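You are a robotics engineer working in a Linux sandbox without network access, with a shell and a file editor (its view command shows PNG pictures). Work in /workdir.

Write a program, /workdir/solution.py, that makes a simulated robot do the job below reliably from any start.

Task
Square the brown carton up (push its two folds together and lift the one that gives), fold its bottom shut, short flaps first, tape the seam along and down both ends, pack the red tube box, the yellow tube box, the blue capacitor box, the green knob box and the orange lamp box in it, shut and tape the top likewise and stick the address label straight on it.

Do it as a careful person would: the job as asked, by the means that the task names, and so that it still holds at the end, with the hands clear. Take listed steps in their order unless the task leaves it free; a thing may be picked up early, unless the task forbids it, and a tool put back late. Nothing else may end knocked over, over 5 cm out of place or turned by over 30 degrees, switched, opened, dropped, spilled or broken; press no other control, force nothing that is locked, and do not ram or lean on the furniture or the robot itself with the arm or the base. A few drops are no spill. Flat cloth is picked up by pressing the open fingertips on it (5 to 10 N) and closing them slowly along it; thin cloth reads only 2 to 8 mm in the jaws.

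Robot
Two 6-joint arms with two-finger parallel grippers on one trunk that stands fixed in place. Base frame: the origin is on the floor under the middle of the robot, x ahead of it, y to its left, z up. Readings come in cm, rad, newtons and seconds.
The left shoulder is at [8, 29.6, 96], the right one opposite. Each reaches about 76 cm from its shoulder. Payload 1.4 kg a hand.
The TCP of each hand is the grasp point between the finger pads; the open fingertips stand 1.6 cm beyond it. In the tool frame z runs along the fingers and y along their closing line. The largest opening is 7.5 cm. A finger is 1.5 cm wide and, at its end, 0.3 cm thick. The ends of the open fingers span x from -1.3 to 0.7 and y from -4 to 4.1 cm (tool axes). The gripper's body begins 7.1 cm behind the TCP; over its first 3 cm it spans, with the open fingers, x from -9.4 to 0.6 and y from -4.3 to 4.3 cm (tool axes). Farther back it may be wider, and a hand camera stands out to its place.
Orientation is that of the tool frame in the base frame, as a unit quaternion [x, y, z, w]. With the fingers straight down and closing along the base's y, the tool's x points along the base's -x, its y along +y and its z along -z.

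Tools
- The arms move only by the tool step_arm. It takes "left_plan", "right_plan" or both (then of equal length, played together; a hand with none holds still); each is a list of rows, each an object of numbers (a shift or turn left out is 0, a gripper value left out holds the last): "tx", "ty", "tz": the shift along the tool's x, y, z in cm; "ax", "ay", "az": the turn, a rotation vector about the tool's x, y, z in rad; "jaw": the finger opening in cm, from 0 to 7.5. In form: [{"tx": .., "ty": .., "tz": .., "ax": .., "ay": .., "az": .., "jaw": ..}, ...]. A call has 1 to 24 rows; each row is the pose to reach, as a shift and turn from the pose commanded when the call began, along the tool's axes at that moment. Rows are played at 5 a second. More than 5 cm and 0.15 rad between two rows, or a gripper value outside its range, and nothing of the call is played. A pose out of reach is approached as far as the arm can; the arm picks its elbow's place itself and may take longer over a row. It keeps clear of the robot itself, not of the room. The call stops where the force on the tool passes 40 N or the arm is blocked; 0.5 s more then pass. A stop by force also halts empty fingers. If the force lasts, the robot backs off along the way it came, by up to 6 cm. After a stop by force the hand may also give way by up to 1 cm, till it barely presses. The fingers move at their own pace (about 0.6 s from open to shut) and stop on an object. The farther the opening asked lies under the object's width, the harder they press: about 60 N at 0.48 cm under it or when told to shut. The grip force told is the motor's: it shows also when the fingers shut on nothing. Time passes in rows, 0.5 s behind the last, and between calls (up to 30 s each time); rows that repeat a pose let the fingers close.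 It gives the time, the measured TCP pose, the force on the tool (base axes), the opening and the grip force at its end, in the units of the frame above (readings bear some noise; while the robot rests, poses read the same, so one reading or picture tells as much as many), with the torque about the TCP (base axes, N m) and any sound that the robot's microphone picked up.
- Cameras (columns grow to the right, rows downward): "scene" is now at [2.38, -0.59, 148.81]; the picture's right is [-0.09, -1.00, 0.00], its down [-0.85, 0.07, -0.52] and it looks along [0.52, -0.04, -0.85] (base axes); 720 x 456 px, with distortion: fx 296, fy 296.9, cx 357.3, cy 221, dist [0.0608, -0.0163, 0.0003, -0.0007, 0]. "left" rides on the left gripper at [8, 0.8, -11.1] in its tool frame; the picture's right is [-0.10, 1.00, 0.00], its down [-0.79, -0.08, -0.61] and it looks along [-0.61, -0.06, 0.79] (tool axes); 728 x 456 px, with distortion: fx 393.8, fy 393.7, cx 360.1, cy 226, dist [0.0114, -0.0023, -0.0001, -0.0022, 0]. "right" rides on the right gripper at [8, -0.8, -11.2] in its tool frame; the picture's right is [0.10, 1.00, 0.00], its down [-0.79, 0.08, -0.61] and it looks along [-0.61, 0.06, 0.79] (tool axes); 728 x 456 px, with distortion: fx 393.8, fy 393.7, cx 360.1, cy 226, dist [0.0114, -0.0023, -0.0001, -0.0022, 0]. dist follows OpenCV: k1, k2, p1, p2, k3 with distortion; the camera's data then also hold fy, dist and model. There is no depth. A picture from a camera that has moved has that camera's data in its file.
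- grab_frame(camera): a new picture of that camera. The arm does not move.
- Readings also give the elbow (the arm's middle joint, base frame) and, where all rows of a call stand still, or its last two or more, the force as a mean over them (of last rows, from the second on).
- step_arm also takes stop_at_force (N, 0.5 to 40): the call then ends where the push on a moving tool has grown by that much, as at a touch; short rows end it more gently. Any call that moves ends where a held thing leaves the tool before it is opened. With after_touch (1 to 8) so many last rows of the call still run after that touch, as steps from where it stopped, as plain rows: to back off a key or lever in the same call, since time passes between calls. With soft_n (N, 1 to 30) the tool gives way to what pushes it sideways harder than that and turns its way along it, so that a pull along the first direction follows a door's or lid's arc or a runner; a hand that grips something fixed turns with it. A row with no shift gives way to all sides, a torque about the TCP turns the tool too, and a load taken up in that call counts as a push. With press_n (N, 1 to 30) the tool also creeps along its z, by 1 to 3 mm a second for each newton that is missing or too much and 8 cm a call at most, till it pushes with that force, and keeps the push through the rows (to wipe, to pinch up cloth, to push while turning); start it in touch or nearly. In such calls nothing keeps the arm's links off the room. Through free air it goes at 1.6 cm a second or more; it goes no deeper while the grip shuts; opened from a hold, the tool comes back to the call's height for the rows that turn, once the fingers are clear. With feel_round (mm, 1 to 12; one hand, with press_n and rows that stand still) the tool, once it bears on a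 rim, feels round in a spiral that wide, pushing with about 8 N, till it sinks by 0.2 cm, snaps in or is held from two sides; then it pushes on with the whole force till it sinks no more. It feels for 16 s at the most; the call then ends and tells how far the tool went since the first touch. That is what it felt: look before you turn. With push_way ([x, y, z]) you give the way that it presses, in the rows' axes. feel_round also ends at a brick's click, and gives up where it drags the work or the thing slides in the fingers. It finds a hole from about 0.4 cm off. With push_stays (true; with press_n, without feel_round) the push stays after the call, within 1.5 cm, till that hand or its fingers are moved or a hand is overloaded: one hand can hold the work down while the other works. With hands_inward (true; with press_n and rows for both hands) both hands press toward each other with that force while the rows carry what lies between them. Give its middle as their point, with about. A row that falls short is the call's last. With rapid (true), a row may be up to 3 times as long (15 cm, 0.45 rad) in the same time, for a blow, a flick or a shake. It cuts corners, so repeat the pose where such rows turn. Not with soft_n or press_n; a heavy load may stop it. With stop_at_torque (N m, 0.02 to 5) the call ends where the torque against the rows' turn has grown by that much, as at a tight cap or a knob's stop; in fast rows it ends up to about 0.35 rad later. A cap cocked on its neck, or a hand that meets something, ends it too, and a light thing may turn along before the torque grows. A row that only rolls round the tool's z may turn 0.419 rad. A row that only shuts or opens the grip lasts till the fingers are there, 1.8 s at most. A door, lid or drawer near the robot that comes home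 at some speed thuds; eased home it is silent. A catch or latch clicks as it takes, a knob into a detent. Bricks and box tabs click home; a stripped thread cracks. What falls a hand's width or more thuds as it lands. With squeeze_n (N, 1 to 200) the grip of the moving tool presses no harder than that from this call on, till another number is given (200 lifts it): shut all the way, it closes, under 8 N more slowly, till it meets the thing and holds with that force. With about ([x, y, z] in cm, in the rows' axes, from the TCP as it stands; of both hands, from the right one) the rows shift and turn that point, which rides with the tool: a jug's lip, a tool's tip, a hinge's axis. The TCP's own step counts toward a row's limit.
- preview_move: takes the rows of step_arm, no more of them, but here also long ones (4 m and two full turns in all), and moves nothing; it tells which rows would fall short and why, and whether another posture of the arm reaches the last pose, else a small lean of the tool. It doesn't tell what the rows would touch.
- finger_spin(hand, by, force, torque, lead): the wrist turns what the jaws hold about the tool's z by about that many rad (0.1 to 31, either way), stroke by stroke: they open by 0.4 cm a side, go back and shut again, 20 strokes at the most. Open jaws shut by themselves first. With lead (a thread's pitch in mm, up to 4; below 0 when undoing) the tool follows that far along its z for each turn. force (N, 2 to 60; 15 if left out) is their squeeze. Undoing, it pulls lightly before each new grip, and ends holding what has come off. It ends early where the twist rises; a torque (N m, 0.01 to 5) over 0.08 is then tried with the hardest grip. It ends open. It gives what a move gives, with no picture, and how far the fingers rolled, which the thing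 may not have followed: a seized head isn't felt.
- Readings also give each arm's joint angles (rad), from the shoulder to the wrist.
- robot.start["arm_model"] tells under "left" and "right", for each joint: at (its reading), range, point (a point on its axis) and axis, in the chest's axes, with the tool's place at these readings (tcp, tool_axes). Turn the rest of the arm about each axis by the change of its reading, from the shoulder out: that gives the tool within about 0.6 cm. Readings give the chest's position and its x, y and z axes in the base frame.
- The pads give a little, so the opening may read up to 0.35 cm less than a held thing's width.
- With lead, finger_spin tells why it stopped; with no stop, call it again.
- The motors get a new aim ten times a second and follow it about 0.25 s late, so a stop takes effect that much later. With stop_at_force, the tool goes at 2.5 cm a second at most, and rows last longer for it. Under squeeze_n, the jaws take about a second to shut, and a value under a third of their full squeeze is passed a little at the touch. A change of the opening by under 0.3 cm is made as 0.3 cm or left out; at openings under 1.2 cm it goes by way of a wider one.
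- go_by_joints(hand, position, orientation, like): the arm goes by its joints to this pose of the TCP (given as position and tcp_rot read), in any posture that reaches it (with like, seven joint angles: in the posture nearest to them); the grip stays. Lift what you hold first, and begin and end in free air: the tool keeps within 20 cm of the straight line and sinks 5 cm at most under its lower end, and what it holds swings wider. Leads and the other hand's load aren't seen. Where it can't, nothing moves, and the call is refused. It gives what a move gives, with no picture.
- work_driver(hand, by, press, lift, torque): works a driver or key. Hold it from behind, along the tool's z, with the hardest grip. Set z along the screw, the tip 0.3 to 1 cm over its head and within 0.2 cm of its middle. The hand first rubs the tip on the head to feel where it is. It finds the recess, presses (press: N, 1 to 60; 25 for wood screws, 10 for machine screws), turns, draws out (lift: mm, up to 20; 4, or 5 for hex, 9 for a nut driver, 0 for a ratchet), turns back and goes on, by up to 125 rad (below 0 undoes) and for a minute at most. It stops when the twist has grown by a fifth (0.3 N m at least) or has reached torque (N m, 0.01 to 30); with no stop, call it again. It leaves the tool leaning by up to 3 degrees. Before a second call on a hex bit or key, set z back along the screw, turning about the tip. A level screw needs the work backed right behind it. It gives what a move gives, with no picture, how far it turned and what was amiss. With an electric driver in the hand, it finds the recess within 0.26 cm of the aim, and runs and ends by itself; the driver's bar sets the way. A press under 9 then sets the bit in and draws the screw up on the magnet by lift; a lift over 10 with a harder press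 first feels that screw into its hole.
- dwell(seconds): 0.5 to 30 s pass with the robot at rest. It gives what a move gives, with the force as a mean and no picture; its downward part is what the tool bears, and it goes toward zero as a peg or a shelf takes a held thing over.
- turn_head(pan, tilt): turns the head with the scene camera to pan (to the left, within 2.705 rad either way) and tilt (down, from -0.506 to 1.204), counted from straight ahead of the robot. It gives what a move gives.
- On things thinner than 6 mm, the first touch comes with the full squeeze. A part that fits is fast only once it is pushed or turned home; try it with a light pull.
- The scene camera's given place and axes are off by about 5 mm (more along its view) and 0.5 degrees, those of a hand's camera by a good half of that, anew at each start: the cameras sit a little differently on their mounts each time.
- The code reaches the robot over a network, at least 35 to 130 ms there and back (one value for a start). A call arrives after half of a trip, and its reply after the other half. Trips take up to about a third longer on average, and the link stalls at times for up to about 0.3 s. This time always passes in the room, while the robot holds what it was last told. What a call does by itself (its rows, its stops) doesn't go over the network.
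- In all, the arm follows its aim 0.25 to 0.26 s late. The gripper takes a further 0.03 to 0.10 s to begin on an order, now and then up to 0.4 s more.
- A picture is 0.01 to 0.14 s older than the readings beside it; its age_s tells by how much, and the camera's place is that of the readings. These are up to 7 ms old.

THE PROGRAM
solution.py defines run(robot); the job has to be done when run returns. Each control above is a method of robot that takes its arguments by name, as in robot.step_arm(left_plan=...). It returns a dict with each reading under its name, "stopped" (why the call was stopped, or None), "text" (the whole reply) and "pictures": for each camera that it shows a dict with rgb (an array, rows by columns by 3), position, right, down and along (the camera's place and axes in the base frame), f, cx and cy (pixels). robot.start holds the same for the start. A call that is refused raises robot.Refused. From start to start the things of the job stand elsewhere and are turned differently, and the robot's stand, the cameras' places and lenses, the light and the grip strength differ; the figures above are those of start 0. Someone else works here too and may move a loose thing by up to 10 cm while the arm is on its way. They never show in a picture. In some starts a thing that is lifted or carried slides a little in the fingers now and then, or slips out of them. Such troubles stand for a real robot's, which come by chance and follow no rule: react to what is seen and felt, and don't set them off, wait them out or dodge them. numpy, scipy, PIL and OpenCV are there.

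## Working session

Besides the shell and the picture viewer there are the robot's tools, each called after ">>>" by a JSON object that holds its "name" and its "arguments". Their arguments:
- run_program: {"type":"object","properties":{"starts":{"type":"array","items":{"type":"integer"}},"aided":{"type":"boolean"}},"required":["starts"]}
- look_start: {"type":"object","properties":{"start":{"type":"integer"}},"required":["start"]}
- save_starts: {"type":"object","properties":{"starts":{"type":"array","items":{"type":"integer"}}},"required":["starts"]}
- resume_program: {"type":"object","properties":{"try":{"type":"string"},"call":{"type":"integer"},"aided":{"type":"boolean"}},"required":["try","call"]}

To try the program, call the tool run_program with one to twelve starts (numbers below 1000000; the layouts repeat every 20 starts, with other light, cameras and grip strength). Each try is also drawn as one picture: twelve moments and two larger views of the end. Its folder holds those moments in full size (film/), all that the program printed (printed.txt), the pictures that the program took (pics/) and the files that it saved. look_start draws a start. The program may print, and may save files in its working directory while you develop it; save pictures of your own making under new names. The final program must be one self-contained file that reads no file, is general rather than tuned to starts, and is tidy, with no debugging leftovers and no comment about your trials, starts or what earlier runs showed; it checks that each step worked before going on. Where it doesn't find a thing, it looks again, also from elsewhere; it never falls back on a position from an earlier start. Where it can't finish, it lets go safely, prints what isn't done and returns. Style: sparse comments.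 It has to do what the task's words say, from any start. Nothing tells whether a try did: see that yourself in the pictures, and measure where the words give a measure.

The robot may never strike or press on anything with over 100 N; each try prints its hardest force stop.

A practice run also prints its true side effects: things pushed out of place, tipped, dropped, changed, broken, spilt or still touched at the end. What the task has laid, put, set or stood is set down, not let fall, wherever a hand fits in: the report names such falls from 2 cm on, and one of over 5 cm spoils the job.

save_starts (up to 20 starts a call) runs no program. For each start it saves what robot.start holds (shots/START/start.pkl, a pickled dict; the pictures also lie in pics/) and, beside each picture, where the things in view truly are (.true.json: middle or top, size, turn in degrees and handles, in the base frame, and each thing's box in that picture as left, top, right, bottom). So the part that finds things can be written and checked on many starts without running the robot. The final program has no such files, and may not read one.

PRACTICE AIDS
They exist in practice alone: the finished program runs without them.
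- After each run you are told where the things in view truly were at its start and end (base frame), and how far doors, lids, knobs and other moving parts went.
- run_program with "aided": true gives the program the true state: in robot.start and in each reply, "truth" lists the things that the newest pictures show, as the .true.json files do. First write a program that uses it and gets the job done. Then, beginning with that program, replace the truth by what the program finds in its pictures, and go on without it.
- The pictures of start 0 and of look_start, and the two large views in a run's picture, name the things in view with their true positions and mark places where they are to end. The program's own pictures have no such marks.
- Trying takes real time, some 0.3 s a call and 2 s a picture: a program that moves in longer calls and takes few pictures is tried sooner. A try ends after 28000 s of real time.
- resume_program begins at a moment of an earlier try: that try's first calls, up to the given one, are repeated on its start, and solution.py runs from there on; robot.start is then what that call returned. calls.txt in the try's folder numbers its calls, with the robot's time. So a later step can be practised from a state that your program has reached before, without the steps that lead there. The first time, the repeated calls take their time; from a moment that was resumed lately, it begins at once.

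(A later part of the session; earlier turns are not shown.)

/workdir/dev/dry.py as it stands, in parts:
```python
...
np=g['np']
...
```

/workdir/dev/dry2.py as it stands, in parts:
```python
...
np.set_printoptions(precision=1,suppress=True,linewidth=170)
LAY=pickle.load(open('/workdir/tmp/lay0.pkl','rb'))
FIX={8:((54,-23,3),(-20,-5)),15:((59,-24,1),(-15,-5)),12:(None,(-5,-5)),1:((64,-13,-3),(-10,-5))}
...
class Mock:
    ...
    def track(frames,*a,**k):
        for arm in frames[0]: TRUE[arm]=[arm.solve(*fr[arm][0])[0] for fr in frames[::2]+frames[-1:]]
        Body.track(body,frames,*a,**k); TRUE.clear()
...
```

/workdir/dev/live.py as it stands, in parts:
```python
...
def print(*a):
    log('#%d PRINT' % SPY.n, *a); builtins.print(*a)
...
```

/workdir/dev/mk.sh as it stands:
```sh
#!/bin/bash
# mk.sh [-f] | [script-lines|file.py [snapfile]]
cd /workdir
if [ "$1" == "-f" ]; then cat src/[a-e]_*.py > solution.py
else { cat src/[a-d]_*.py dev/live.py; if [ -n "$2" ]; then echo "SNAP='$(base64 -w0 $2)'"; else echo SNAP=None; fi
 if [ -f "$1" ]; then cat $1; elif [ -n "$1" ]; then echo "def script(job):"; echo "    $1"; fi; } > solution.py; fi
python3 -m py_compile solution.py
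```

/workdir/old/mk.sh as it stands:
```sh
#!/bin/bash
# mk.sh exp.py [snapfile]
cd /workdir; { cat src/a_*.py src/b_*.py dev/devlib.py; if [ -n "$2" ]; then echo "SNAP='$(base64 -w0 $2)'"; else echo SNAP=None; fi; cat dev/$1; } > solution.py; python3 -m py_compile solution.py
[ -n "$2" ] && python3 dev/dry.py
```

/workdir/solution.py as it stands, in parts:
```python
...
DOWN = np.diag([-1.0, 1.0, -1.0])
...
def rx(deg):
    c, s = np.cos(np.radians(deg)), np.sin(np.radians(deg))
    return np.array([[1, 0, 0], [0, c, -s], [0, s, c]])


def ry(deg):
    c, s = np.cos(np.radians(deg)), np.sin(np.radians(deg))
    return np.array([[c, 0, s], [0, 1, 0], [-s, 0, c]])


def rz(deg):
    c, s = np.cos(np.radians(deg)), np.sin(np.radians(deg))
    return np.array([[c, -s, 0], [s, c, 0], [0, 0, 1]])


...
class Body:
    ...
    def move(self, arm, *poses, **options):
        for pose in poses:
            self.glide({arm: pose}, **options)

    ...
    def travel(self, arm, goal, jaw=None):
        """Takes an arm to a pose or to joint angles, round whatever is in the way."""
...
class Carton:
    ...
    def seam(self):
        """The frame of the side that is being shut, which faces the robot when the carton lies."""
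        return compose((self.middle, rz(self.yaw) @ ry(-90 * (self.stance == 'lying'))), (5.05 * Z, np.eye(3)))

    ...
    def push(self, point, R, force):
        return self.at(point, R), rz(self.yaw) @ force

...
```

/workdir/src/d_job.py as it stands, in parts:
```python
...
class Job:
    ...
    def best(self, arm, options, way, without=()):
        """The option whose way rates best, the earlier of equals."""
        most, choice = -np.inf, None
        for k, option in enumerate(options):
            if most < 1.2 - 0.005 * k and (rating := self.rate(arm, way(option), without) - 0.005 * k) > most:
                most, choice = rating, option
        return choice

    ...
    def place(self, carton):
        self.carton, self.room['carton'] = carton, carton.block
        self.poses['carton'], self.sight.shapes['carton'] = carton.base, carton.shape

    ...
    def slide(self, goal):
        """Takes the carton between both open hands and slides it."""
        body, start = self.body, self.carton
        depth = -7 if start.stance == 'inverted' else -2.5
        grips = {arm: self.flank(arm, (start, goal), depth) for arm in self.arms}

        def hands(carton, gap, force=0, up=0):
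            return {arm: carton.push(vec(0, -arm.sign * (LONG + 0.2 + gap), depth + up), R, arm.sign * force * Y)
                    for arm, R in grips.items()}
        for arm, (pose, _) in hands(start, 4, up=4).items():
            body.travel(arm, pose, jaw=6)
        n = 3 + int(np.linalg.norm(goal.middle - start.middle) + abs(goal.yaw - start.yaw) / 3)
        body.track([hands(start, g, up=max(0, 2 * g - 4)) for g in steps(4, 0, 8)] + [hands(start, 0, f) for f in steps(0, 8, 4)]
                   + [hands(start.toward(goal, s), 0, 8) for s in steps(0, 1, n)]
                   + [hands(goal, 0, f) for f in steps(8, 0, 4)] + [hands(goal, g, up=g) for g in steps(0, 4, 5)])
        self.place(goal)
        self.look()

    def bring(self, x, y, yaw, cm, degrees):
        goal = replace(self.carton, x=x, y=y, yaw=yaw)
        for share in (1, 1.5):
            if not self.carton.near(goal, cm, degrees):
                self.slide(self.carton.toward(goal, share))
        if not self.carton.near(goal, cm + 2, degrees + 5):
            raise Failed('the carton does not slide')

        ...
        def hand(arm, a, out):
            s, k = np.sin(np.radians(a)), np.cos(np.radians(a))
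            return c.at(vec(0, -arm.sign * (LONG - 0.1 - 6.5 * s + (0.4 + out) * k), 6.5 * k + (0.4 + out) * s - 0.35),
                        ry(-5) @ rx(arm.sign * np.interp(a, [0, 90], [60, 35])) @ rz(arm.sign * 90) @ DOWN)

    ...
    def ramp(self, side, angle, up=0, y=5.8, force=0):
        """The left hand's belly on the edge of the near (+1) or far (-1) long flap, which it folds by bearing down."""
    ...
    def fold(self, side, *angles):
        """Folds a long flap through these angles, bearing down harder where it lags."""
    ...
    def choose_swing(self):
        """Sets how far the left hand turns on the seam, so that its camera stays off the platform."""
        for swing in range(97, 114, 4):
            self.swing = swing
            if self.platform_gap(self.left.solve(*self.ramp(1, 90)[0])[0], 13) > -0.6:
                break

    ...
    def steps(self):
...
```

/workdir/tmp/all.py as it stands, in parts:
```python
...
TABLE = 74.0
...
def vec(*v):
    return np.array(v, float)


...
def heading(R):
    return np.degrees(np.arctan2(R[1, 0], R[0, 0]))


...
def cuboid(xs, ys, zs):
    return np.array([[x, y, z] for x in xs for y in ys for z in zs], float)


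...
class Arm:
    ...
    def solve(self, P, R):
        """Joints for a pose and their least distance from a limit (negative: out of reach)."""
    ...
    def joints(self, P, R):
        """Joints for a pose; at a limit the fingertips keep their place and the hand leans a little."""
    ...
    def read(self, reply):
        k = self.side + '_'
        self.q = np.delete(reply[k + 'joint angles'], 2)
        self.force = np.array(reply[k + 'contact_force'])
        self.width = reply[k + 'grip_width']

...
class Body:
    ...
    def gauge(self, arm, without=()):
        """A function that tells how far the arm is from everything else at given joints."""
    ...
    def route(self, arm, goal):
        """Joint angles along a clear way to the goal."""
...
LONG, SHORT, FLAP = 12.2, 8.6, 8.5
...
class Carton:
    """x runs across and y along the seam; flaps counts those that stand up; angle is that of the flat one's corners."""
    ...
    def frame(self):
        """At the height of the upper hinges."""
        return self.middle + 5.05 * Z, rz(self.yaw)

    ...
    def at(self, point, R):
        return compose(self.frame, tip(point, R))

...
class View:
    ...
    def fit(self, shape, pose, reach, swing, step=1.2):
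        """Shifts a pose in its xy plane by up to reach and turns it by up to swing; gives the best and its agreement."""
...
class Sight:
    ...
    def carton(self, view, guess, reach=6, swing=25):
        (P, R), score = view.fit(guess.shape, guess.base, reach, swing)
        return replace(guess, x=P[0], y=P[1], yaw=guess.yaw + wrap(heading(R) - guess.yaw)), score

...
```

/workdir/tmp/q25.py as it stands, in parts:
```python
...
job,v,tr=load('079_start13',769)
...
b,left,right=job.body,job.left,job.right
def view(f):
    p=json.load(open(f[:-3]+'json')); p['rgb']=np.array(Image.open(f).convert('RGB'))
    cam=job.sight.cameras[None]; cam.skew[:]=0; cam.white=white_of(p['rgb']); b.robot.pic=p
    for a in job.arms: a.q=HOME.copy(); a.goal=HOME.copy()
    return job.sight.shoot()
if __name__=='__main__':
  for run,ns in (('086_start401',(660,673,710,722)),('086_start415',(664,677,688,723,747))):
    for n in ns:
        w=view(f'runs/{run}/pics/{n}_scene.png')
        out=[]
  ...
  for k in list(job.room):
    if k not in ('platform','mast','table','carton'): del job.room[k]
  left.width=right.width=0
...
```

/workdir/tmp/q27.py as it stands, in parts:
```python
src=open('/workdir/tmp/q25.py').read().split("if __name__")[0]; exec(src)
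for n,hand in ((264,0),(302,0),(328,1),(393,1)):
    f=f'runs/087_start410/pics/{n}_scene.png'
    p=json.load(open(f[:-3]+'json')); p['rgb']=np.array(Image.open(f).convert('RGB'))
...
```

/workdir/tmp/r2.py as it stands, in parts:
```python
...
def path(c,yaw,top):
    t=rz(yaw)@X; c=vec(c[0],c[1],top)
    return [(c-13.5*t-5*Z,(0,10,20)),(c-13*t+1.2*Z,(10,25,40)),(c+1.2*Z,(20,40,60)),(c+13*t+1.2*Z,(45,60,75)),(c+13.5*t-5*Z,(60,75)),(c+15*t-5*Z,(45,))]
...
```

>>> {"name": "run_program", "arguments": {"starts": [401,415,404,409]}}

```text
start 401: the program crashed; ended at 761 s after 306 calls; force stops 0; side effects: none; picture: runs/088_start401/film.png
truly, at the start (base frame, cm): brown carton middle [41.3, -6.8, 74.2], turned -101.0 degrees; red tube box middle [28.0, 10.0, 76.0], turned -92.0 degrees; brown carton inside top [36.9, -5.9, 82.8], turned -101.0 degrees; yellow tube box middle [43.1, 30.4, 76.0], turned 98.0 degrees; blue capacitor box middle [50.7, 19.7, 75.5], turned 27.0 degrees; green knob box middle [39.7, 21.2, 75.6], turned 49.0 degrees; orange lamp box middle [26.7, -43.4, 75.5], turned -143.0 degrees; address label middle [62.4, 16.6, 81.5], turned -81.0 degrees; red tape gun middle [43.4, -48.3, 76.9], turned 10.0 degrees; brown carton left bottom flap middle [33.1, -1.6, 74.9], turned to 0.0 degrees (shut 90.0, open 0.0); brown carton right bottom flap middle [28.5, -25.2, 74.5], turned to -0.0 degrees (shut 90.0, open 0.0); brown carton front bottom flap middle [32.1, -5.0, 74.2], turned to 0.0 degrees (shut 90.0, open 0.0); brown carton right wall middle [37.3, -26.9, 74.5], turned to 2.0 degrees (shut 90.0, open 0.0); brown carton left wall middle [41.9, -3.3, 74.9], turned to 2.0 degrees (shut 90.0, open 0.0);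 brown carton back bottom flap middle [28.8, -21.6, 75.2], turned to 0.0 degrees (shut 90.0, open 0.0); brown carton back wall middle [38.0, -23.4, 75.2], turned to 178.0 degrees (shut 90.0, open 0.0)
truly, at the end (base frame, cm): brown carton middle [31.7, -4.9, 87.6], turned -77.0 degrees; red tube box middle [29.1, 24.2, 76.0], turned 0.0 degrees; brown carton inside top [40.1, -2.9, 92.1], turned -77.0 degrees; yellow tube box middle [24.9, 35.6, 76.0], turned 179.0 degrees; blue capacitor box middle [53.3, 25.7, 75.5], turned 91.0 degrees; green knob box middle [51.4, 37.3, 75.6], turned 90.0 degrees; orange lamp box middle [26.7, -43.4, 75.5], turned -143.0 degrees; address label middle [62.4, 16.6, 81.5], turned -81.0 degrees; brown carton right bottom flap middle [41.8, -10.4, 92.3], turned to 90.0 degrees (shut 90.0, open 0.0); brown carton right wall middle [42.9, -14.5, 87.6], turned to 91.4 degrees (shut 90.0, open 0.0); brown carton left bottom flap middle [38.3, 5.0, 92.3], turned to 90.0 degrees (shut 90.0, open 0.0); brown carton front bottom flap middle [35.9, -3.9, 92.7], turned to 90.3 degrees (shut 90.0, open 0.0); brown carton left wall middle [37.2, 9.2, 87.6], turned to 91.4 degrees (shut 90.0, open 0.0); brown carton back bottom flap middle [44.2, -1.5, 92.7], turned to 90.3 degrees (shut 90.0, open 0.0); roll of packing paper middle [64.0, 33.8, 89.0], turned -90.0 degrees; brown carton back wall middle [48.4, -0.5, 87.6], turned to 88.6 degrees (shut 90.0, open 0.0)
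truly, parts that move: brown carton left bottom flap turns from 90 (shut) to 0 (open) degrees: 0 at the start, 0 to 119.8 on the way, 90 at the end; brown carton right bottom flap turns from 90 (shut) to 0 (open) degrees: -0 at the start, -0 to 118.5 on the way, 90 at the end; brown carton front bottom flap turns from 90 (shut) to 0 (open) degrees: 0 at the start, 0 to 90.3 on the way, 90.3 at the end; brown carton right wall turns from 90 (shut) to 0 (open) degrees: 2 at the start, 2 to 135 on the way, 91.4 at the end; brown carton left wall turns from 90 (shut) to 0 (open) degrees: 2 at the start, 2 to 135 on the way, 91.4 at the end; brown carton back bottom flap turns from 90 (shut) to 0 (open) degrees: 0 at the start, 0 to 90.3 on the way, 90.3 at the end; brown carton back wall turns from 90 (shut) to 0 (open) degrees: 178 at the start, 45 to 178 on the way, 88.6 at the end; brown carton right top flap turns from 90 (shut) to 0 (open) degrees: -0 at the start, -0 to -0 on the way, -0 at the end
Traceback (most recent call last):
  File "solution.py", line 1912, in run
    todo[0][1]()
    ~~~~~~~~~~^^
  File "solution.py", line 1798, in seal
    self.turn_round(self.aslant[2])
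    ~~~~~~~~~~~~~~~^^^^^^^^^^^^^^^^
  File "solution.py", line 1923, in turn_round
    raise RuntimeError('the probe ends here, after the first strip')
RuntimeError: the probe ends here, after the first strip

start 415: the program ran to its end; ended at 1420 s after 596 calls; force stops 0; side effects: none; picture: runs/088_start415/film.png
truly, at the start (base frame, cm): brown carton middle [31.9, -5.7, 74.2], turned -96.0 degrees; red tube box middle [28.7, 11.5, 76.0], turned 86.0 degrees; brown carton inside top [27.4, -5.2, 82.8], turned -96.0 degrees; yellow tube box middle [24.4, 23.5, 76.0], turned -107.0 degrees; blue capacitor box middle [51.3, -7.0, 75.5], turned 157.0 degrees; green knob box middle [41.8, 19.9, 75.6], turned -126.0 degrees; orange lamp box middle [26.5, -46.9, 75.5], turned -166.0 degrees; address label middle [53.4, 13.5, 81.5], turned -76.0 degrees; brown carton left wall middle [32.2, -2.2, 74.9], turned to 2.0 degrees (shut 90.0, open 0.0); brown carton back wall middle [30.1, -22.6, 75.2], turned to 178.0 degrees (shut 90.0, open 0.0); brown carton front top flap middle [41.2, -6.7, 74.2], turned to 0.0 degrees (shut 90.0, open 0.0); brown carton left top flap middle [41.2, -3.2, 74.9], turned to 0.0 degrees (shut 90.0, open 0.0); brown carton front bottom flap middle [22.5, -4.7, 74.2], turned to 0.0 degrees (shut 90.0, open 0.0); brown carton left bottom flap middle [23.3, -1.2, 74.9], turned to 0.0 degrees (shut 90.0, open 0.0); brown carton back top flap middle [39.4, -23.6, 75.2], turned to 0.0 degrees (shut 90.0, open 0.0); brown carton back bottom flap middle [20.7, -21.6, 75.2], turned to 0.0 degrees (shut 90.0, open 0.0)
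truly, at the end (base frame, cm): brown carton middle [29.2, -9.3, 87.6], turned -72.0 degrees; red tube box middle [34.4, 32.9, 76.0], turned 135.0 degrees; brown carton inside top [37.5, -6.6, 92.1], turned -72.0 degrees; yellow tube box middle [24.8, 24.8, 76.0], turned -178.0 degrees; blue capacitor box middle [29.8, -52.2, 75.5], turned 1.0 degrees; green knob box middle [25.2, 37.8, 75.6], turned 0.0 degrees; orange lamp box middle [22.7, -56.9, 75.5], turned -91.0 degrees; address label middle [53.4, 13.5, 81.5], turned -76.0 degrees; brown carton right bottom flap middle [40.1, -14.4, 92.4], turned to 88.8 degrees (shut 90.0, open 0.0); brown carton front bottom flap middle [30.4, -8.9, 96.9], turned to 16.1 degrees (shut 90.0, open 0.0); brown carton back bottom flap middle [42.6, -5.6, 95.3], turned to 53.2 degrees (shut 90.0, open 0.0); roll of packing paper middle [59.0, 33.8, 89.0], turned -90.0 degrees; brown carton left bottom flap middle [35.0, 0.5, 92.5], turned to 87.8 degrees (shut 90.0, open 0.0); brown carton left wall middle [33.9, 4.7, 87.6], turned to 88.0 degrees (shut 90.0, open 0.0); brown carton back wall middle [45.9, -4.5, 87.6], turned to 92.0 degrees (shut 90.0, open 0.0); brown carton front top flap middle [29.3, -9.3, 78.3], turned to 0.9 degrees (shut 90.0, open 0.0)
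truly, parts that move: brown carton left wall turns from 90 (shut) to 0 (open) degrees: 2 at the start, 2 to 135 on the way, 88 at the end; brown carton back wall turns from 90 (shut) to 0 (open) degrees: 178 at the start, 45 to 178 on the way, 92 at the end; brown carton front top flap turns from 90 (shut) to 0 (open) degrees: 0 at the start, -4.9 to 2.8 on the way, 0.9 at the end; brown carton left top flap turns from 90 (shut) to 0 (open) degrees: 0 at the start, 0 to 0.3 on the way, 0.3 at the end; brown carton front bottom flap turns from 90 (shut) to 0 (open) degrees: 0 at the start, -0.4 to 20.3 on the way, 16.1 at the end; brown carton left bottom flap turns from 90 (shut) to 0 (open) degrees: 0 at the start, 0 to 118.7 on the way, 87.8 at the end; brown carton back top flap turns from 90 (shut) to 0 (open) degrees: 0 at the start, -0.7 to 6.4 on the way, 5.4 at the end; brown carton back bottom flap turns from 90 (shut) to 0 (open) degrees: 0 at the start, 0 to 90.3 on the way, 53.2 at the end
Trying again: a long flap does not fold
Trying again: no clear way for the left arm
Trying again: no clear way for the left arm
Trying again: the tape does not take on the end
Trying again: the tape does not take on the end
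Trying again: the tape does not take on the end
Trying again: the tape does not take on the end
Trying again: the tape does not take on the end
Stopped: the tape does not hold. Not done: shut and tape its bottom, stand it upright, pack the boxes, shut and tape its top, put the tape gun back, stick the label on.

start 404: the program crashed; ended at 754 s after 305 calls; force stops 0; side effects: none; picture: runs/088_start404/film.png
truly, at the start (base frame, cm): brown carton middle [42.2, 0.0, 74.2], turned -80.0 degrees; red tube box middle [38.9, 40.0, 76.0], turned -30.0 degrees; brown carton inside top [37.8, -0.8, 82.8], turned -80.0 degrees; yellow tube box middle [28.0, 19.7, 76.0], turned 112.0 degrees; blue capacitor box middle [43.3, 20.3, 75.5], turned -82.0 degrees; green knob box middle [49.2, 37.0, 75.6], turned -79.0 degrees; orange lamp box middle [28.4, -38.6, 75.5], turned 166.0 degrees; address label middle [64.6, 17.5, 81.5], turned -59.0 degrees; red tape gun middle [43.4, -43.3, 76.9], turned 10.0 degrees; brown carton right bottom flap middle [36.7, -21.7, 74.5], turned to -0.0 degrees (shut 90.0, open 0.0); brown carton back bottom flap middle [35.7, -18.3, 75.2], turned to 0.0 degrees (shut 90.0, open 0.0); brown carton left bottom flap middle [32.7, 1.9, 74.9], turned to 0.0 degrees (shut 90.0, open 0.0); brown carton left wall middle [41.6, 3.4, 74.9], turned to 2.0 degrees (shut 90.0, open 0.0); brown carton front bottom flap middle [32.9, -1.6, 74.2], turned to 0.0 degrees (shut 90.0, open 0.0); brown carton left top flap middle [50.5, 4.9, 74.9], turned to 0.0 degrees (shut 90.0, open 0.0); brown carton back wall middle [45.0, -16.8, 75.2], turned to 178.0 degrees (shut 90.0, open 0.0)
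truly, at the end (base frame, cm): brown carton middle [32.2, -5.5, 87.6], turned -72.0 degrees; red tube box middle [24.6, 41.9, 76.0], turned 1.0 degrees; brown carton inside top [40.5, -2.8, 92.1], turned -72.0 degrees; yellow tube box middle [46.3, 43.3, 76.0], turned 90.0 degrees; blue capacitor box middle [35.6, 41.7, 75.5], turned -90.0 degrees; green knob box middle [30.5, 31.3, 75.6], turned -1.0 degrees; orange lamp box middle [28.4, -38.6, 75.5], turned 166.0 degrees; address label middle [64.6, 17.5, 81.5], turned -59.0 degrees; brown carton right bottom flap middle [43.0, -10.4, 92.3], turned to 90.0 degrees (shut 90.0, open 0.0); brown carton left bottom flap middle [38.0, 4.6, 92.3], turned to 90.0 degrees (shut 90.0, open 0.0); brown carton front bottom flap middle [36.3, -4.1, 92.7], turned to 90.3 degrees (shut 90.0, open 0.0); brown carton left wall middle [36.7, 8.7, 87.6], turned to 89.1 degrees (shut 90.0, open 0.0); brown carton back bottom flap middle [44.7, -1.7, 92.7], turned to 90.3 degrees (shut 90.0, open 0.0); roll of packing paper middle [64.0, 38.8, 89.0], turned -90.0 degrees
truly, parts that move: brown carton right bottom flap turns from 90 (shut) to 0 (open) degrees: -0 at the start, -0 to 115.4 on the way, 90 at the end; brown carton back bottom flap turns from 90 (shut) to 0 (open) degrees: 0 at the start, 0 to 90.3 on the way, 90.3 at the end; brown carton left bottom flap turns from 90 (shut) to 0 (open) degrees: 0 at the start, 0 to 116.6 on the way, 90 at the end; brown carton left wall turns from 90 (shut) to 0 (open) degrees: 2 at the start, 2 to 135 on the way, 89.1 at the end; brown carton front bottom flap turns from 90 (shut) to 0 (open) degrees: 0 at the start, -1 to 90.3 on the way, 90.3 at the end; brown carton left top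 flap turns from 90 (shut) to 0 (open) degrees: 0 at the start, 0 to 1.3 on the way, 1.3 at the end; brown carton back wall turns from 90 (shut) to 0 (open) degrees: 178 at the start, 45 to 178 on the way, 90.9 at the end; brown carton right top flap turns from 90 (shut) to 0 (open) degrees: -0 at the start, -0 to -0 on the way, -0 at the end
Traceback (most recent call last):
  File "solution.py", line 1912, in run
    todo[0][1]()
    ~~~~~~~~~~^^
  File "solution.py", line 1798, in seal
    self.turn_round(self.aslant[2])
    ~~~~~~~~~~~~~~~^^^^^^^^^^^^^^^^
  File "solution.py", line 1923, in turn_round
    raise RuntimeError('the probe ends here, after the first strip')
RuntimeError: the probe ends here, after the first strip

start 409: the program crashed; ended at 818 s after 328 calls; force stops 0; side effects: none; picture: runs/088_start409/film.png
truly, at the start (base frame, cm): brown carton middle [44.0, -0.7, 74.2], turned -81.0 degrees; red tube box middle [38.7, 35.5, 76.0], turned -96.0 degrees; brown carton inside top [39.6, -1.3, 82.8], turned -81.0 degrees; yellow tube box middle [37.4, 23.4, 76.0], turned -35.0 degrees; blue capacitor box middle [58.9, 16.3, 75.5], turned 76.0 degrees; green knob box middle [51.2, 34.8, 75.6], turned -71.0 degrees; orange lamp box middle [41.0, -36.7, 75.5], turned -180.0 degrees; address label middle [69.5, 18.6, 81.5], turned -98.0 degrees; brown carton back bottom flap middle [37.3, -18.9, 75.2], turned to 0.0 degrees (shut 90.0, open 0.0); brown carton front bottom flap middle [34.7, -2.1, 74.2], turned to 0.0 degrees (shut 90.0, open 0.0); brown carton left bottom flap middle [34.5, 1.5, 74.9], turned to 0.0 degrees (shut 90.0, open 0.0); brown carton back wall middle [46.5, -17.5, 75.2], turned to 178.0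 degrees (shut 90.0, open 0.0); brown carton left wall middle [43.4, 2.8, 74.9], turned to 2.0 degrees (shut 90.0, open 0.0); brown carton back top flap middle [55.8, -16.0, 75.2], turned to 0.0 degrees (shut 90.0, open 0.0); brown carton front top flap middle [53.2, 0.8, 74.2], turned to 0.0 degrees (shut 90.0, open 0.0); brown carton left top flap middle [52.3, 4.2, 74.9], turned to 0.0 degrees (shut 90.0, open 0.0)
truly, at the end (base frame, cm): brown carton middle [32.3, -5.7, 87.6], turned -70.0 degrees; red tube box middle [32.9, 42.0, 76.0], turned 1.0 degrees; brown carton inside top [40.5, -2.7, 92.1], turned -70.0 degrees; yellow tube box middle [33.0, 25.8, 76.0], turned 179.0 degrees; blue capacitor box middle [41.8, 42.5, 75.5], turned 179.0 degrees; green knob box middle [56.6, 41.2, 75.6], turned 0.0 degrees; orange lamp box middle [34.1, -51.3, 75.5], turned -90.0 degrees; address label middle [69.5, 18.6, 81.5], turned -98.0 degrees; brown carton right bottom flap middle [43.5, -10.3, 92.3], turned to 90.0 degrees (shut 90.0, open 0.0); brown carton front bottom flap middle [36.4, -4.2, 92.7], turned to 90.3 degrees (shut 90.0, open 0.0); brown carton left bottom flap middle [37.7, 4.3, 92.3], turned to 90.0 degrees (shut 90.0, open 0.0); brown carton left wall middle [36.4, 8.4, 87.6], turned to 87.7 degrees (shut 90.0, open 0.0); brown carton back bottom flap middle [44.8, -1.8, 92.7], turned to 90.1 degrees (shut 90.0, open 0.0)
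truly, parts that move: brown carton back bottom flap turns from 90 (shut) to 0 (open) degrees: 0 at the start, 0 to 90.3 on the way, 90.1 at the end; brown carton front bottom flap turns from 90 (shut) to 0 (open) degrees: 0 at the start, -1.5 to 90.3 on the way, 90.3 at the end; brown carton left bottom flap turns from 90 (shut) to 0 (open) degrees: 0 at the start, 0 to 119.6 on the way, 90 at the end; brown carton back wall turns from 90 (shut) to 0 (open) degrees: 178 at the start, 45 to 178 on the way, 92.3 at the end; brown carton left wall turns from 90 (shut) to 0 (open) degrees: 2 at the start, 2 to 135 on the way, 87.7 at the end; brown carton back top flap turns from 90 (shut) to 0 (open) degrees: 0 at the start, -0.6 to 8.4 on the way, 2 at the end; brown carton front top flap turns from 90 (shut) to 0 (open) degrees: 0 at the start, -5.5 to 2 on the way, 0.1 at the end; brown carton left top flap turns from 90 (shut) to 0 (open) degrees: 0 at the start, 0 to 0 on the way, 0 at the end
Traceback (most recent call last):
  File "solution.py", line 1912, in run
    todo[0][1]()
    ~~~~~~~~~~^^
  File "solution.py", line 1798, in seal
    self.turn_round(self.aslant[2])
    ~~~~~~~~~~~~~~~^^^^^^^^^^^^^^^^
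  File "solution.py", line 1923, in turn_round
    raise RuntimeError('the probe ends here, after the first strip')
RuntimeError: the probe ends here, after the first strip
```

```bash
cd /workdir && dev/mk.sh -f; python3 - <<'E'
import cv2,numpy as np,glob,os
rows=[]
for d in sorted(glob.glob('runs/088_start*')):
    fs=sorted(glob.glob(d+'/pics/*.png'),key=lambda f:int(os.path.basename(f).split('_')[0])); ims=[]
    for f in fs[-6:]:
        n=os.path.basename(f)[:-4]; im=cv2.imread(f)
        if 'scene' in n: im=cv2.resize(im[130:350,230:490],(330,280),interpolation=cv2.INTER_CUBIC)
        else: im=cv2.resize(im[:,95:633],(330,280),interpolation=cv2.INTER_AREA)
        im=(255*(im/255.)**0.75).astype(np.uint8); cv2.putText(im,d[-3:]+' '+n,(4,18),0,0.6,(255,255,255),2); ims.append(im)
    rows.append(np.hstack([ims[k] for k in (0,1,4,5)]))
cv2.imwrite('tmp/f1.png',np.vstack(rows))
E
```

```text
(no output)
```

View /workdir/tmp/f1.png

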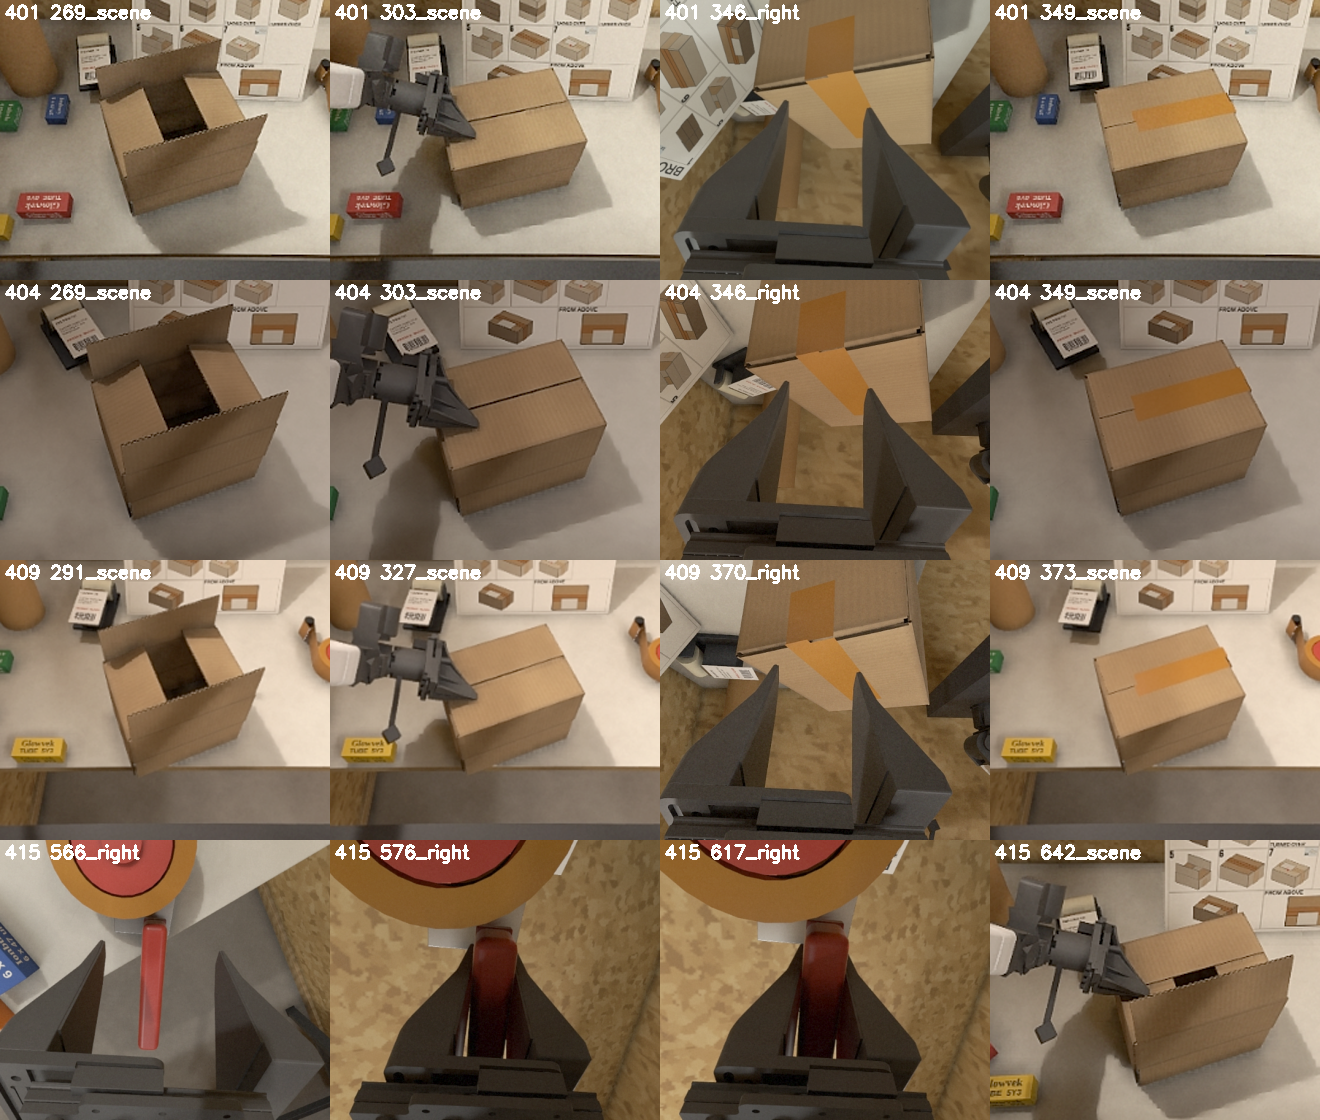

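```bash
cd /workdir; tail -3 solution.py; ls runs/088_start415/pics/*.png | xargs -n1 basename | sort -n | tail -30 | tr '\n' ' '; echo; python3 - <<'E'
import cv2,numpy as np,glob,os
fs=sorted(glob.glob('runs/088_start415/pics/*_scene.png'),key=lambda f:int(os.path.basename(f).split('_')[0]))
fs=[f for f in fs if int(os.path.basename(f).split('_')[0])>235][:12]; ims=[]
for f in fs:
    n=os.path.basename(f)[:-4]; im=cv2.imread(f)
    im=cv2.resize(im[130:350,230:490],(390,330),interpolation=cv2.INTER_CUBIC)
    im=(255*(im/255.)**0.75).astype(np.uint8); cv2.putText(im,n,(4,18),0,0.6,(255,255,255),2); ims.append(im)
ims+=[ims[0]*0]*(-len(ims)%4)
cv2.imwrite('tmp/f2.png',np.vstack([np.hstack(ims[k:k+4]) for k in range(0,len(ims),4)]))
E
```

```text
            return job.give_up()
        todo.pop(0)
    print('Done.')
203_scene.png 204_scene.png 208_left.png 215_scene.png 253_scene.png 271_scene.png 287_scene.png 300_scene.png 324_scene.png 336_scene.png 365_scene.png 386_scene.png 398_scene.png 407_scene.png 437_scene.png 443_right.png 453_right.png 478_scene.png 484_right.png 494_right.png 519_scene.png 525_right.png 535_right.png 560_scene.png 566_right.png 576_right.png 601_scene.png 607_right.png 617_right.png 642_scene.png 
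```

View /workdir/tmp/f2.png

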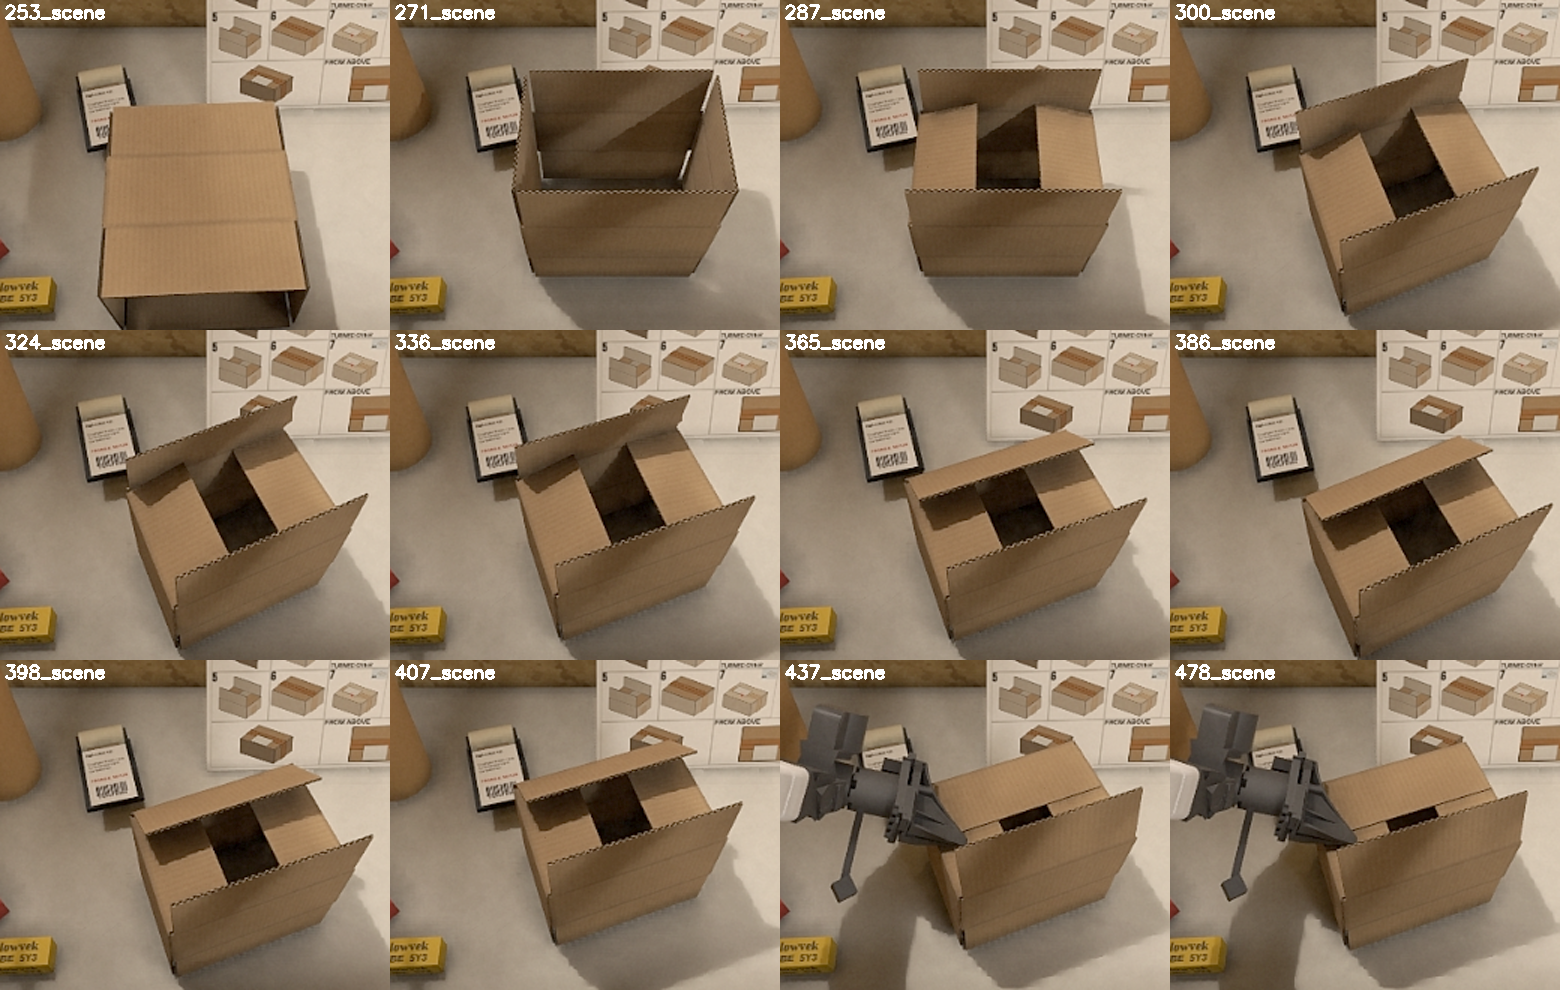

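```bash
cd /workdir && cat > tmp/q28.py <<'E'
src=open('/workdir/tmp/q25.py').read().split("if __name__")[0]; exec(src)
for k in list(job.room):
    if k not in ('platform','mast','table','carton'): del job.room[k]
for run,ns in (('088_start415',(287,300,324,336,365,386,398,407)),('088_start401',(269,)),('088_start404',(269,)),('088_start409',(291,)),('087_start410',(254,264,302))):
    for n in ns:
        w=view(f'runs/{run}/pics/{n}_scene.png'); out=[]
        g=Carton('inverted',37,-4,0 if n==287 else 21,2)
        for fl in (2,0):
            c,sc=job.sight.carton(w,replace(g,flaps=fl),6,20); out.append(np.array([c.x,c.y,c.yaw,sc]))
        top=g.frame[0][2]-TABLE
        shape=[('brown',cuboid([-SHORT,SHORT],[-LONG,LONG],[0,top])),('brown',cuboid([-SHORT],[-LONG,LONG],[top-1,top+FLAP]))]
        (P,R),sc=w.fit(shape,g.base,6,20); out.append(np.array([P[0],P[1],heading(R),sc]))
        print(run[-3:],n,*out)
left.width=right.width=0
for x,y,yaw in ((37,-5,19),(35,-5,19),(35,-5,24),(34,-5,27),(35.5,-5,27)):
    job.place(Carton('inverted',x,y,yaw,2)); c=job.carton; job.swing=97
    right.goal=right.joints(*c.at(vec(3,-6,0.4),right.hand(70,50)))
    o=[]
    for yy in (16,13,10,7):
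        q,room=left.solve(*job.ramp(1,0,3,yy)[0]); o.append((round(np.degrees(room)),round(b.gauge(left)(q),1),round(b.gauge(left,['carton'])(q),1)))
    left.goal=left.joints(*job.ramp(-1,90,5,y=16)[0])
    try: n=len(b.route(left,left.joints(*job.best(left,[job.ramp(1,0,3,y)[0] for y in (16,13,10,7)],lambda p:[p],['carton']))))
    except Failed as e: n=str(e)
    print(x,y,yaw,o,n)
E
python3 tmp/q28.py
```

```text
415 287 [36.52 -4.43  0.    0.81] [36.33 -4.48 -0.29  0.72] [36.33 -4.48 -0.29  0.69]
415 300 [34.57 -5.7  21.74  0.82] [34.61 -5.73 20.41  0.68] [34.95 -5.52 18.68  0.65]
415 324 [34.76 -5.22 21.    0.59] [34.24 -5.62 24.56  0.74] [34.63 -5.36 22.49  0.67]
415 336 [35.13 -5.16 18.88  0.6 ] [34.83 -5.26 20.56  0.73] [34.87 -5.25 20.7   0.76]
415 365 [34.65 -5.2  20.5   0.63] [34.63 -5.26 20.71  0.87] [34.65 -5.2  20.5   0.88]
415 386 [32.86 -6.67 25.64  0.56] [32.97 -6.7  25.44  0.88] [32.97 -6.7  25.44  0.86]
415 398 [34.04 -5.78 18.88  0.52] [33.92 -6.03 20.56  0.9 ] [34.03 -5.86 19.47  0.88]
415 407 [38.5  -4.41 18.32  0.5 ] [38.44 -4.61 19.32  0.81] [38.5  -4.41 18.62  0.84]
401 269 [39.84 -2.37 16.91  0.74] [39.89 -2.51 18.38  0.69] [39.76 -2.39 16.71  0.77]
404 269 [39.64 -2.39 20.36  0.7 ] [40.09 -3.14 20.36  0.58] [40.47 -2.55 16.12  0.66]
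409 291 [40.42 -2.65 21.94  0.76] [40.36 -2.71 20.85  0.65] [40.65 -2.42 18.53  0.68]
410 254 [38.69 -1.97 20.61  0.78] [38.29 -2.01 20.47  0.68] [38.36 -1.87 19.71  0.74]
410 264 [37.23 -2.52 22.18  0.73] [36.89 -2.49 21.83  0.69] [37.01 -2.25 19.47  0.72]
410 302 [31.55 -4.41 22.09  0.48] [37.2  -2.52 22.23  0.81] [37.13 -2.48 21.88  0.69]
37 -5 19 [(41, np.float64(4.6), np.float64(8.5)), (46, np.float64(2.8), np.float64(7.7)), (43, np.float64(2.4), np.float64(7.8)), (41, np.float64(2.4), np.float64(8.6))] 36
35 -5 19 [(40, np.float64(4.6), np.float64(7.1)), (43, np.float64(2.8), np.float64(5.9)), (40, np.float64(2.4), np.float64(5.8)), (38, np.float64(2.4), np.float64(6.6))] 36
35 -5 24 [(36, np.float64(4.4), np.float64(4.4)), (34, np.float64(2.8), np.float64(3.9)), (33, np.float64(2.4), np.float64(4.8)), (31, np.float64(2.4), np.float64(6.0))] 38
34 -5 27 [(27, np.float64(2.1), np.float64(2.1)), (26, np.float64(2.1), np.float64(2.1)), (26, np.float64(2.4), np.float64(3.4)), (26, np.float64(2.4), np.float64(4.8))] 40
35.5 -5 27 [(30, np.float64(3.2), np.float64(3.2)), (29, np.float64(2.8), np.float64(3.6)), (29, np.float64(2.4), np.float64(4.9)), (28, np.float64(2.4), np.float64(6.3))] 38
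```

```bash
cd /workdir && python3 - <<'E'
import sys; sys.path.insert(0,'dev'); from ed import sub
sub('d',
("    def fold_far_flap(self):\n","        body.track([{right: c.push(vec(3, -6, z), R,",
'''    def start_flap(self, side):
        """Folds a long flap halfway; one that has been shut before has sprung back to about there."""
        angles = (40, 52) if side in self.creased else (0, 32, 52)
        self.body.move(self.left, *(self.ramp(side, angles[0], up)[0] for up in (3, 0.3)), speed=1.2)
        self.fold(side, *angles)

    def fold_far_flap(self):
        """The right hand keeps a short flap down till the far one is over it, and then waits over that."""
        body, c, left, right = self.body, self.carton, self.left, self.right
        R = ry(-5) @ rx(42) @ rz(-90) @ DOWN
        body.travel(left, self.ramp(-1, 0, 4, y=16)[0], jaw=0)
        if self.creased:
            self.start_flap(-1)
            self.fold(-1, 52, 90)
            return body.travel(right, c.at(vec(3, -6, 11), right.hand(70, 50)), jaw=0)
        body.travel(right, c.at(vec(-2.5, -6, 10), R), jaw=0)
        body.move(right, c.at(vec(-3, 6.5, 7), R))
        body.track([{right: c.push(vec(-3, 6.5, z), R, -np.interp(z, [-0.8, 3], [3.5, 0]) * Z)} for z in steps(7, -0.8, 10)])
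        self.start_flap(-1)
        body.move(right, c.at(vec(-3.5, 6.5, 2.5), R), c.at(vec(-3.5, -15, 4), ry(-8) @ R))
        self.fold(-1, 52, 90)
        self.creased.add(-1)

    def shut(self):
        """Folds the long flaps over the short ones and leaves the left hand on the seam."""
        self.bring(*self.aslant, 2.5, 5)
        self.choose_swing()
        self.fold_far_flap()
        body, c, left, right = self.body, self.carton, self.left, self.right
        R = right.hand(70, 50)
        body.move(right, c.at(vec(3, -6, 4), R))
'''),
("""        body.move(left, self.ramp(1, 0, 3)[0], self.ramp(1, 0, 0.3)[0], speed=1.2)
        self.fold(1, 0, 32, 52, 90)
""","""        self.start_flap(1)
        self.fold(1, 52, 90)
        self.creased.add(1)
"""),
("        self.creased = False\n","        self.creased = set()\n"),
(" and then waits over that.","") if False else ("is over it, and then waits over that.","is over it; a creased one does that by itself."))
E
sed -n '/def start_flap/,/def let_go/p' src/d_job.py
sed 's/^LAY=pickle/_h=Job.hold\ndef _hold(s,f=13):\n    if not hasattr(s,"inj"): s.inj=1; raise Failed("injected")\n    _h(s,f)\nJob.hold=_hold\nLAY=pickle/' dev/dry2.py > tmp/dry3.py
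(python3 dev/dry2.py 1 > tmp/d1.txt 2>&1 &  python3 tmp/dry3.py 15 > tmp/d2.txt 2>&1; wait); cut -c1-700 tmp/d1.txt tmp/d2.txt; dev/mk.sh -f; awk 'length>132' solution.py
```

```text
    def start_flap(self, side):
        """Folds a long flap halfway; one that has been shut before has sprung back to about there."""
        angles = (40, 52) if side in self.creased else (0, 32, 52)
        self.body.move(self.left, *(self.ramp(side, angles[0], up)[0] for up in (3, 0.3)), speed=1.2)
        self.fold(side, *angles)

    def fold_far_flap(self):
        """The right hand keeps a short flap down till the far one is over it; a creased one does that by itself."""
        body, c, left, right = self.body, self.carton, self.left, self.right
        R = ry(-5) @ rx(42) @ rz(-90) @ DOWN
        body.travel(left, self.ramp(-1, 0, 4, y=16)[0], jaw=0)
        if self.creased:
            self.start_flap(-1)
            self.fold(-1, 52, 90)
            return body.travel(right, c.at(vec(3, -6, 11), right.hand(70, 50)), jaw=0)
        body.travel(right, c.at(vec(-2.5, -6, 10), R), jaw=0)
        body.move(right, c.at(vec(-3, 6.5, 7), R))
        body.track([{right: c.push(vec(-3, 6.5, z), R, -np.interp(z, [-0.8, 3], [3.5, 0]) * Z)} for z in steps(7, -0.8, 10)])
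        self.start_flap(-1)
        body.move(right, c.at(vec(-3.5, 6.5, 2.5), R), c.at(vec(-3.5, -15, 4), ry(-8) @ R))
        self.fold(-1, 52, 90)
        self.creased.add(-1)

    def shut(self):
        """Folds the long flaps over the short ones and leaves the left hand on the seam."""
        self.bring(*self.aslant, 2.5, 5)
        self.choose_swing()
        self.fold_far_flap()
        body, c, left, right = self.body, self.carton, self.left, self.right
        R = right.hand(70, 50)
        body.move(right, c.at(vec(3, -6, 4), R))
        body.track([{right: c.push(vec(3, -6, z), R, -np.interp(z, [0.4, 2], [10, 0]) * Z)} for z in steps(4, 0.4, 7)])
        if abs(right.tip[2] - c.frame[0][2] - 0.3) > 1.5:
            raise Failed('the far flap is not under the finger')
        body.move(left, self.ramp(-1, 90, 3)[0], self.ramp(-1, 90, 5, y=16)[0])
        body.travel(left, self.best(left, [self.ramp(1, 0, 3, y)[0] for y in (16, 13, 10, 7)], lambda pose: [pose], ['carton']))
        self.start_flap(1)
        self.fold(1, 52, 90)
        self.creased.add(1)
        self.hold()
        body.shift(right, vec(0, -5, 6), speed=1.2)
        self.place(replace(c, flaps=0))
        if left.tip[2] > c.frame[0][2] + 1.8:
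            raise Failed('the long flaps do not shut')
        self.look()

    def platform_gap(self, q, force):
        """Distance of the left arm's aim from the platform as it bears down, truly or as the robot reckons it."""
        arm, clearance = self.left, self.body.gauge(self.left, set(self.room) - {'platform'})
        aim = q + arm.yielding(q, -force * Z, FLANK)
        return min(clearance(aim), clearance(aim - arm.offset))

    def choose_swing(self):
        """Sets how far the left hand turns on the seam, so that its camera stays off the platform."""
        for swing in range(97, 114, 4):
            self.swing = swing
            if self.platform_gap(self.left.solve(*self.ramp(1, 90)[0])[0], 13) > -0.6:
                break

    def hold(self, force=13):
        """Bears down on the seam, but no harder than leaves the motors' aim clear of the platform."""
        while force > 8 and self.platform_gap(self.left.goal, force) < -0.8:
            force -= 1
        self.body.press({self.left: -force * Z}, at=FLANK)
        self.left.busy = True

    def hold_again(self):
        self.choose_swing()
        self.body.travel(self.left, self.ramp(1, 90, 6, y=12)[0], jaw=0)
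        self.body.move(self.left, self.ramp(1, 90, 2)[0], self.ramp(1, 90)[0], speed=1.2)
        self.hold()

    def let_go(self):
== 1 bench [41.  0.] gun(49,-49,55) EDGE 10.5 yel(25,38,90) gre(31,27,45) blu(32,39,90) red(43,39,0) sq 39.0 r[-3 -5.1 4.0] y[3 -5.1 4.0] b[-3 -6.5 7.0] g[3 -5.1 7.2] o[-3 2.2 7.0] gun(47,-47,10) lab y -14.3 rows 7285 19s 
    lay_gun/relax:357 r gun -4.2; pick/reach_for:1058 l wall -0.0; pack_bo/pick:1392 r platform -0.0
== 15 bench [37. -5.] gun(46,-51,55) EDGE 8.5 ora(22,-56,0) gre(25,38,90) red(37,38,0) blu(31,-52,-90) yel(25,26,90) sq 33.5 rows 1848 10s ERR seal:1802 | <lambda>:88 | shut:1627 | _hold:8 Failed('injected')
    IK l turn_bo/tumble:1304 -9 q4; IK l turn_bo/tumble:1306 -8 q6; IK l turn_bo/tumble:1307 -8 q6; IK r turn_bo/tumble:1307 -3 q4; lay_gun/relax:357 r gun -3.3
```

```bash
cd /workdir && sed 's/^LAY=pickle/_s=Job.shut\ndef _shut(s):\n    _s(s); s.left.busy=False; s.recover(); s.place(replace(s.carton,flaps=2)); _s(s)\nJob.shut=_shut\nLAY=pickle/' dev/dry2.py > tmp/dry3.py; (python3 tmp/dry3.py 8 > tmp/d1.txt 2>&1 &  python3 tmp/dry3.py 15 > tmp/d2.txt 2>&1; wait); cut -c1-700 tmp/d1.txt tmp/d2.txt; dev/mk.sh -f; cp solution.py old/final_089.py; grep -c -i -E "probe|inject" solution.py
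```

```text
== 8 bench [34.  0.] gun(46,-52,55) EDGE 7.5 gre(25,39,90) DRAW red(27,22,-74) red(24,24,-90) yel(38,39,45) blu(31,22,-90) ora(22,-56,0) sq 33.5 r[-3 -3.5 4.0] y[3 -6.1 4.0] b[-3 -3.7 7.0] g[3 -6.5 7.2] o[-3 5.9 3.0] gun(37,-47,10) lab y -6.8 rows 8002 27s 
    park_gu/lay_gun:1706 r card -0.4; park_gu/lay_gun:1708 r card -0.5; lay_gun/relax:357 r gun -4.2; put_asi/set_down:1445 l wall -0.2; square_/push_folds:1188 l blue -0.8; square_/push_folds:1189 l blue -1.6; square_/push_folds:1195 l blue -1.6; square_/push_folds:1196 l blue -1.6; fold_fa/start_flap:1591 l paper 0 -0.3; take_gu/lift_gun:1685 r card -0.4; strip/lay_gun:1706 r card -0.4; strip/lay_gun:1708 r card -0.5; stand_u/tumble:1306 l blue -1.1; stand_u/tumble:1307 l blue -1.1; pick/reach_for:1058 l platform -0.6
== 15 bench [37. -5.] gun(46,-51,55) EDGE 8.5 ora(22,-56,0) gre(25,38,90) red(37,38,0) blu(31,-52,-90) yel(25,26,90) sq 33.5 r[-3 -5.1 4.0] y[3 -1.5 4.0] b[-3 6.5 3.0] g[-3 -5.1 7.2] o[-3 5.1 6.0] gun(42,-47,10) lab y -16.5 rows 7591 22s 
    IK l turn_bo/tumble:1304 -9 q4; IK l turn_bo/tumble:1306 -8 q6; IK l turn_bo/tumble:1307 -8 q6; IK r turn_bo/tumble:1307 -3 q4; IK r stand_u/tumble:1303 -2 q4; IK l stand_u/tumble:1304 -8 q6; IK l stand_u/tumble:1306 -8 q6; IK l stand_u/tumble:1307 -3 q4; lay_gun/relax:357 r gun -4.2
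0
```

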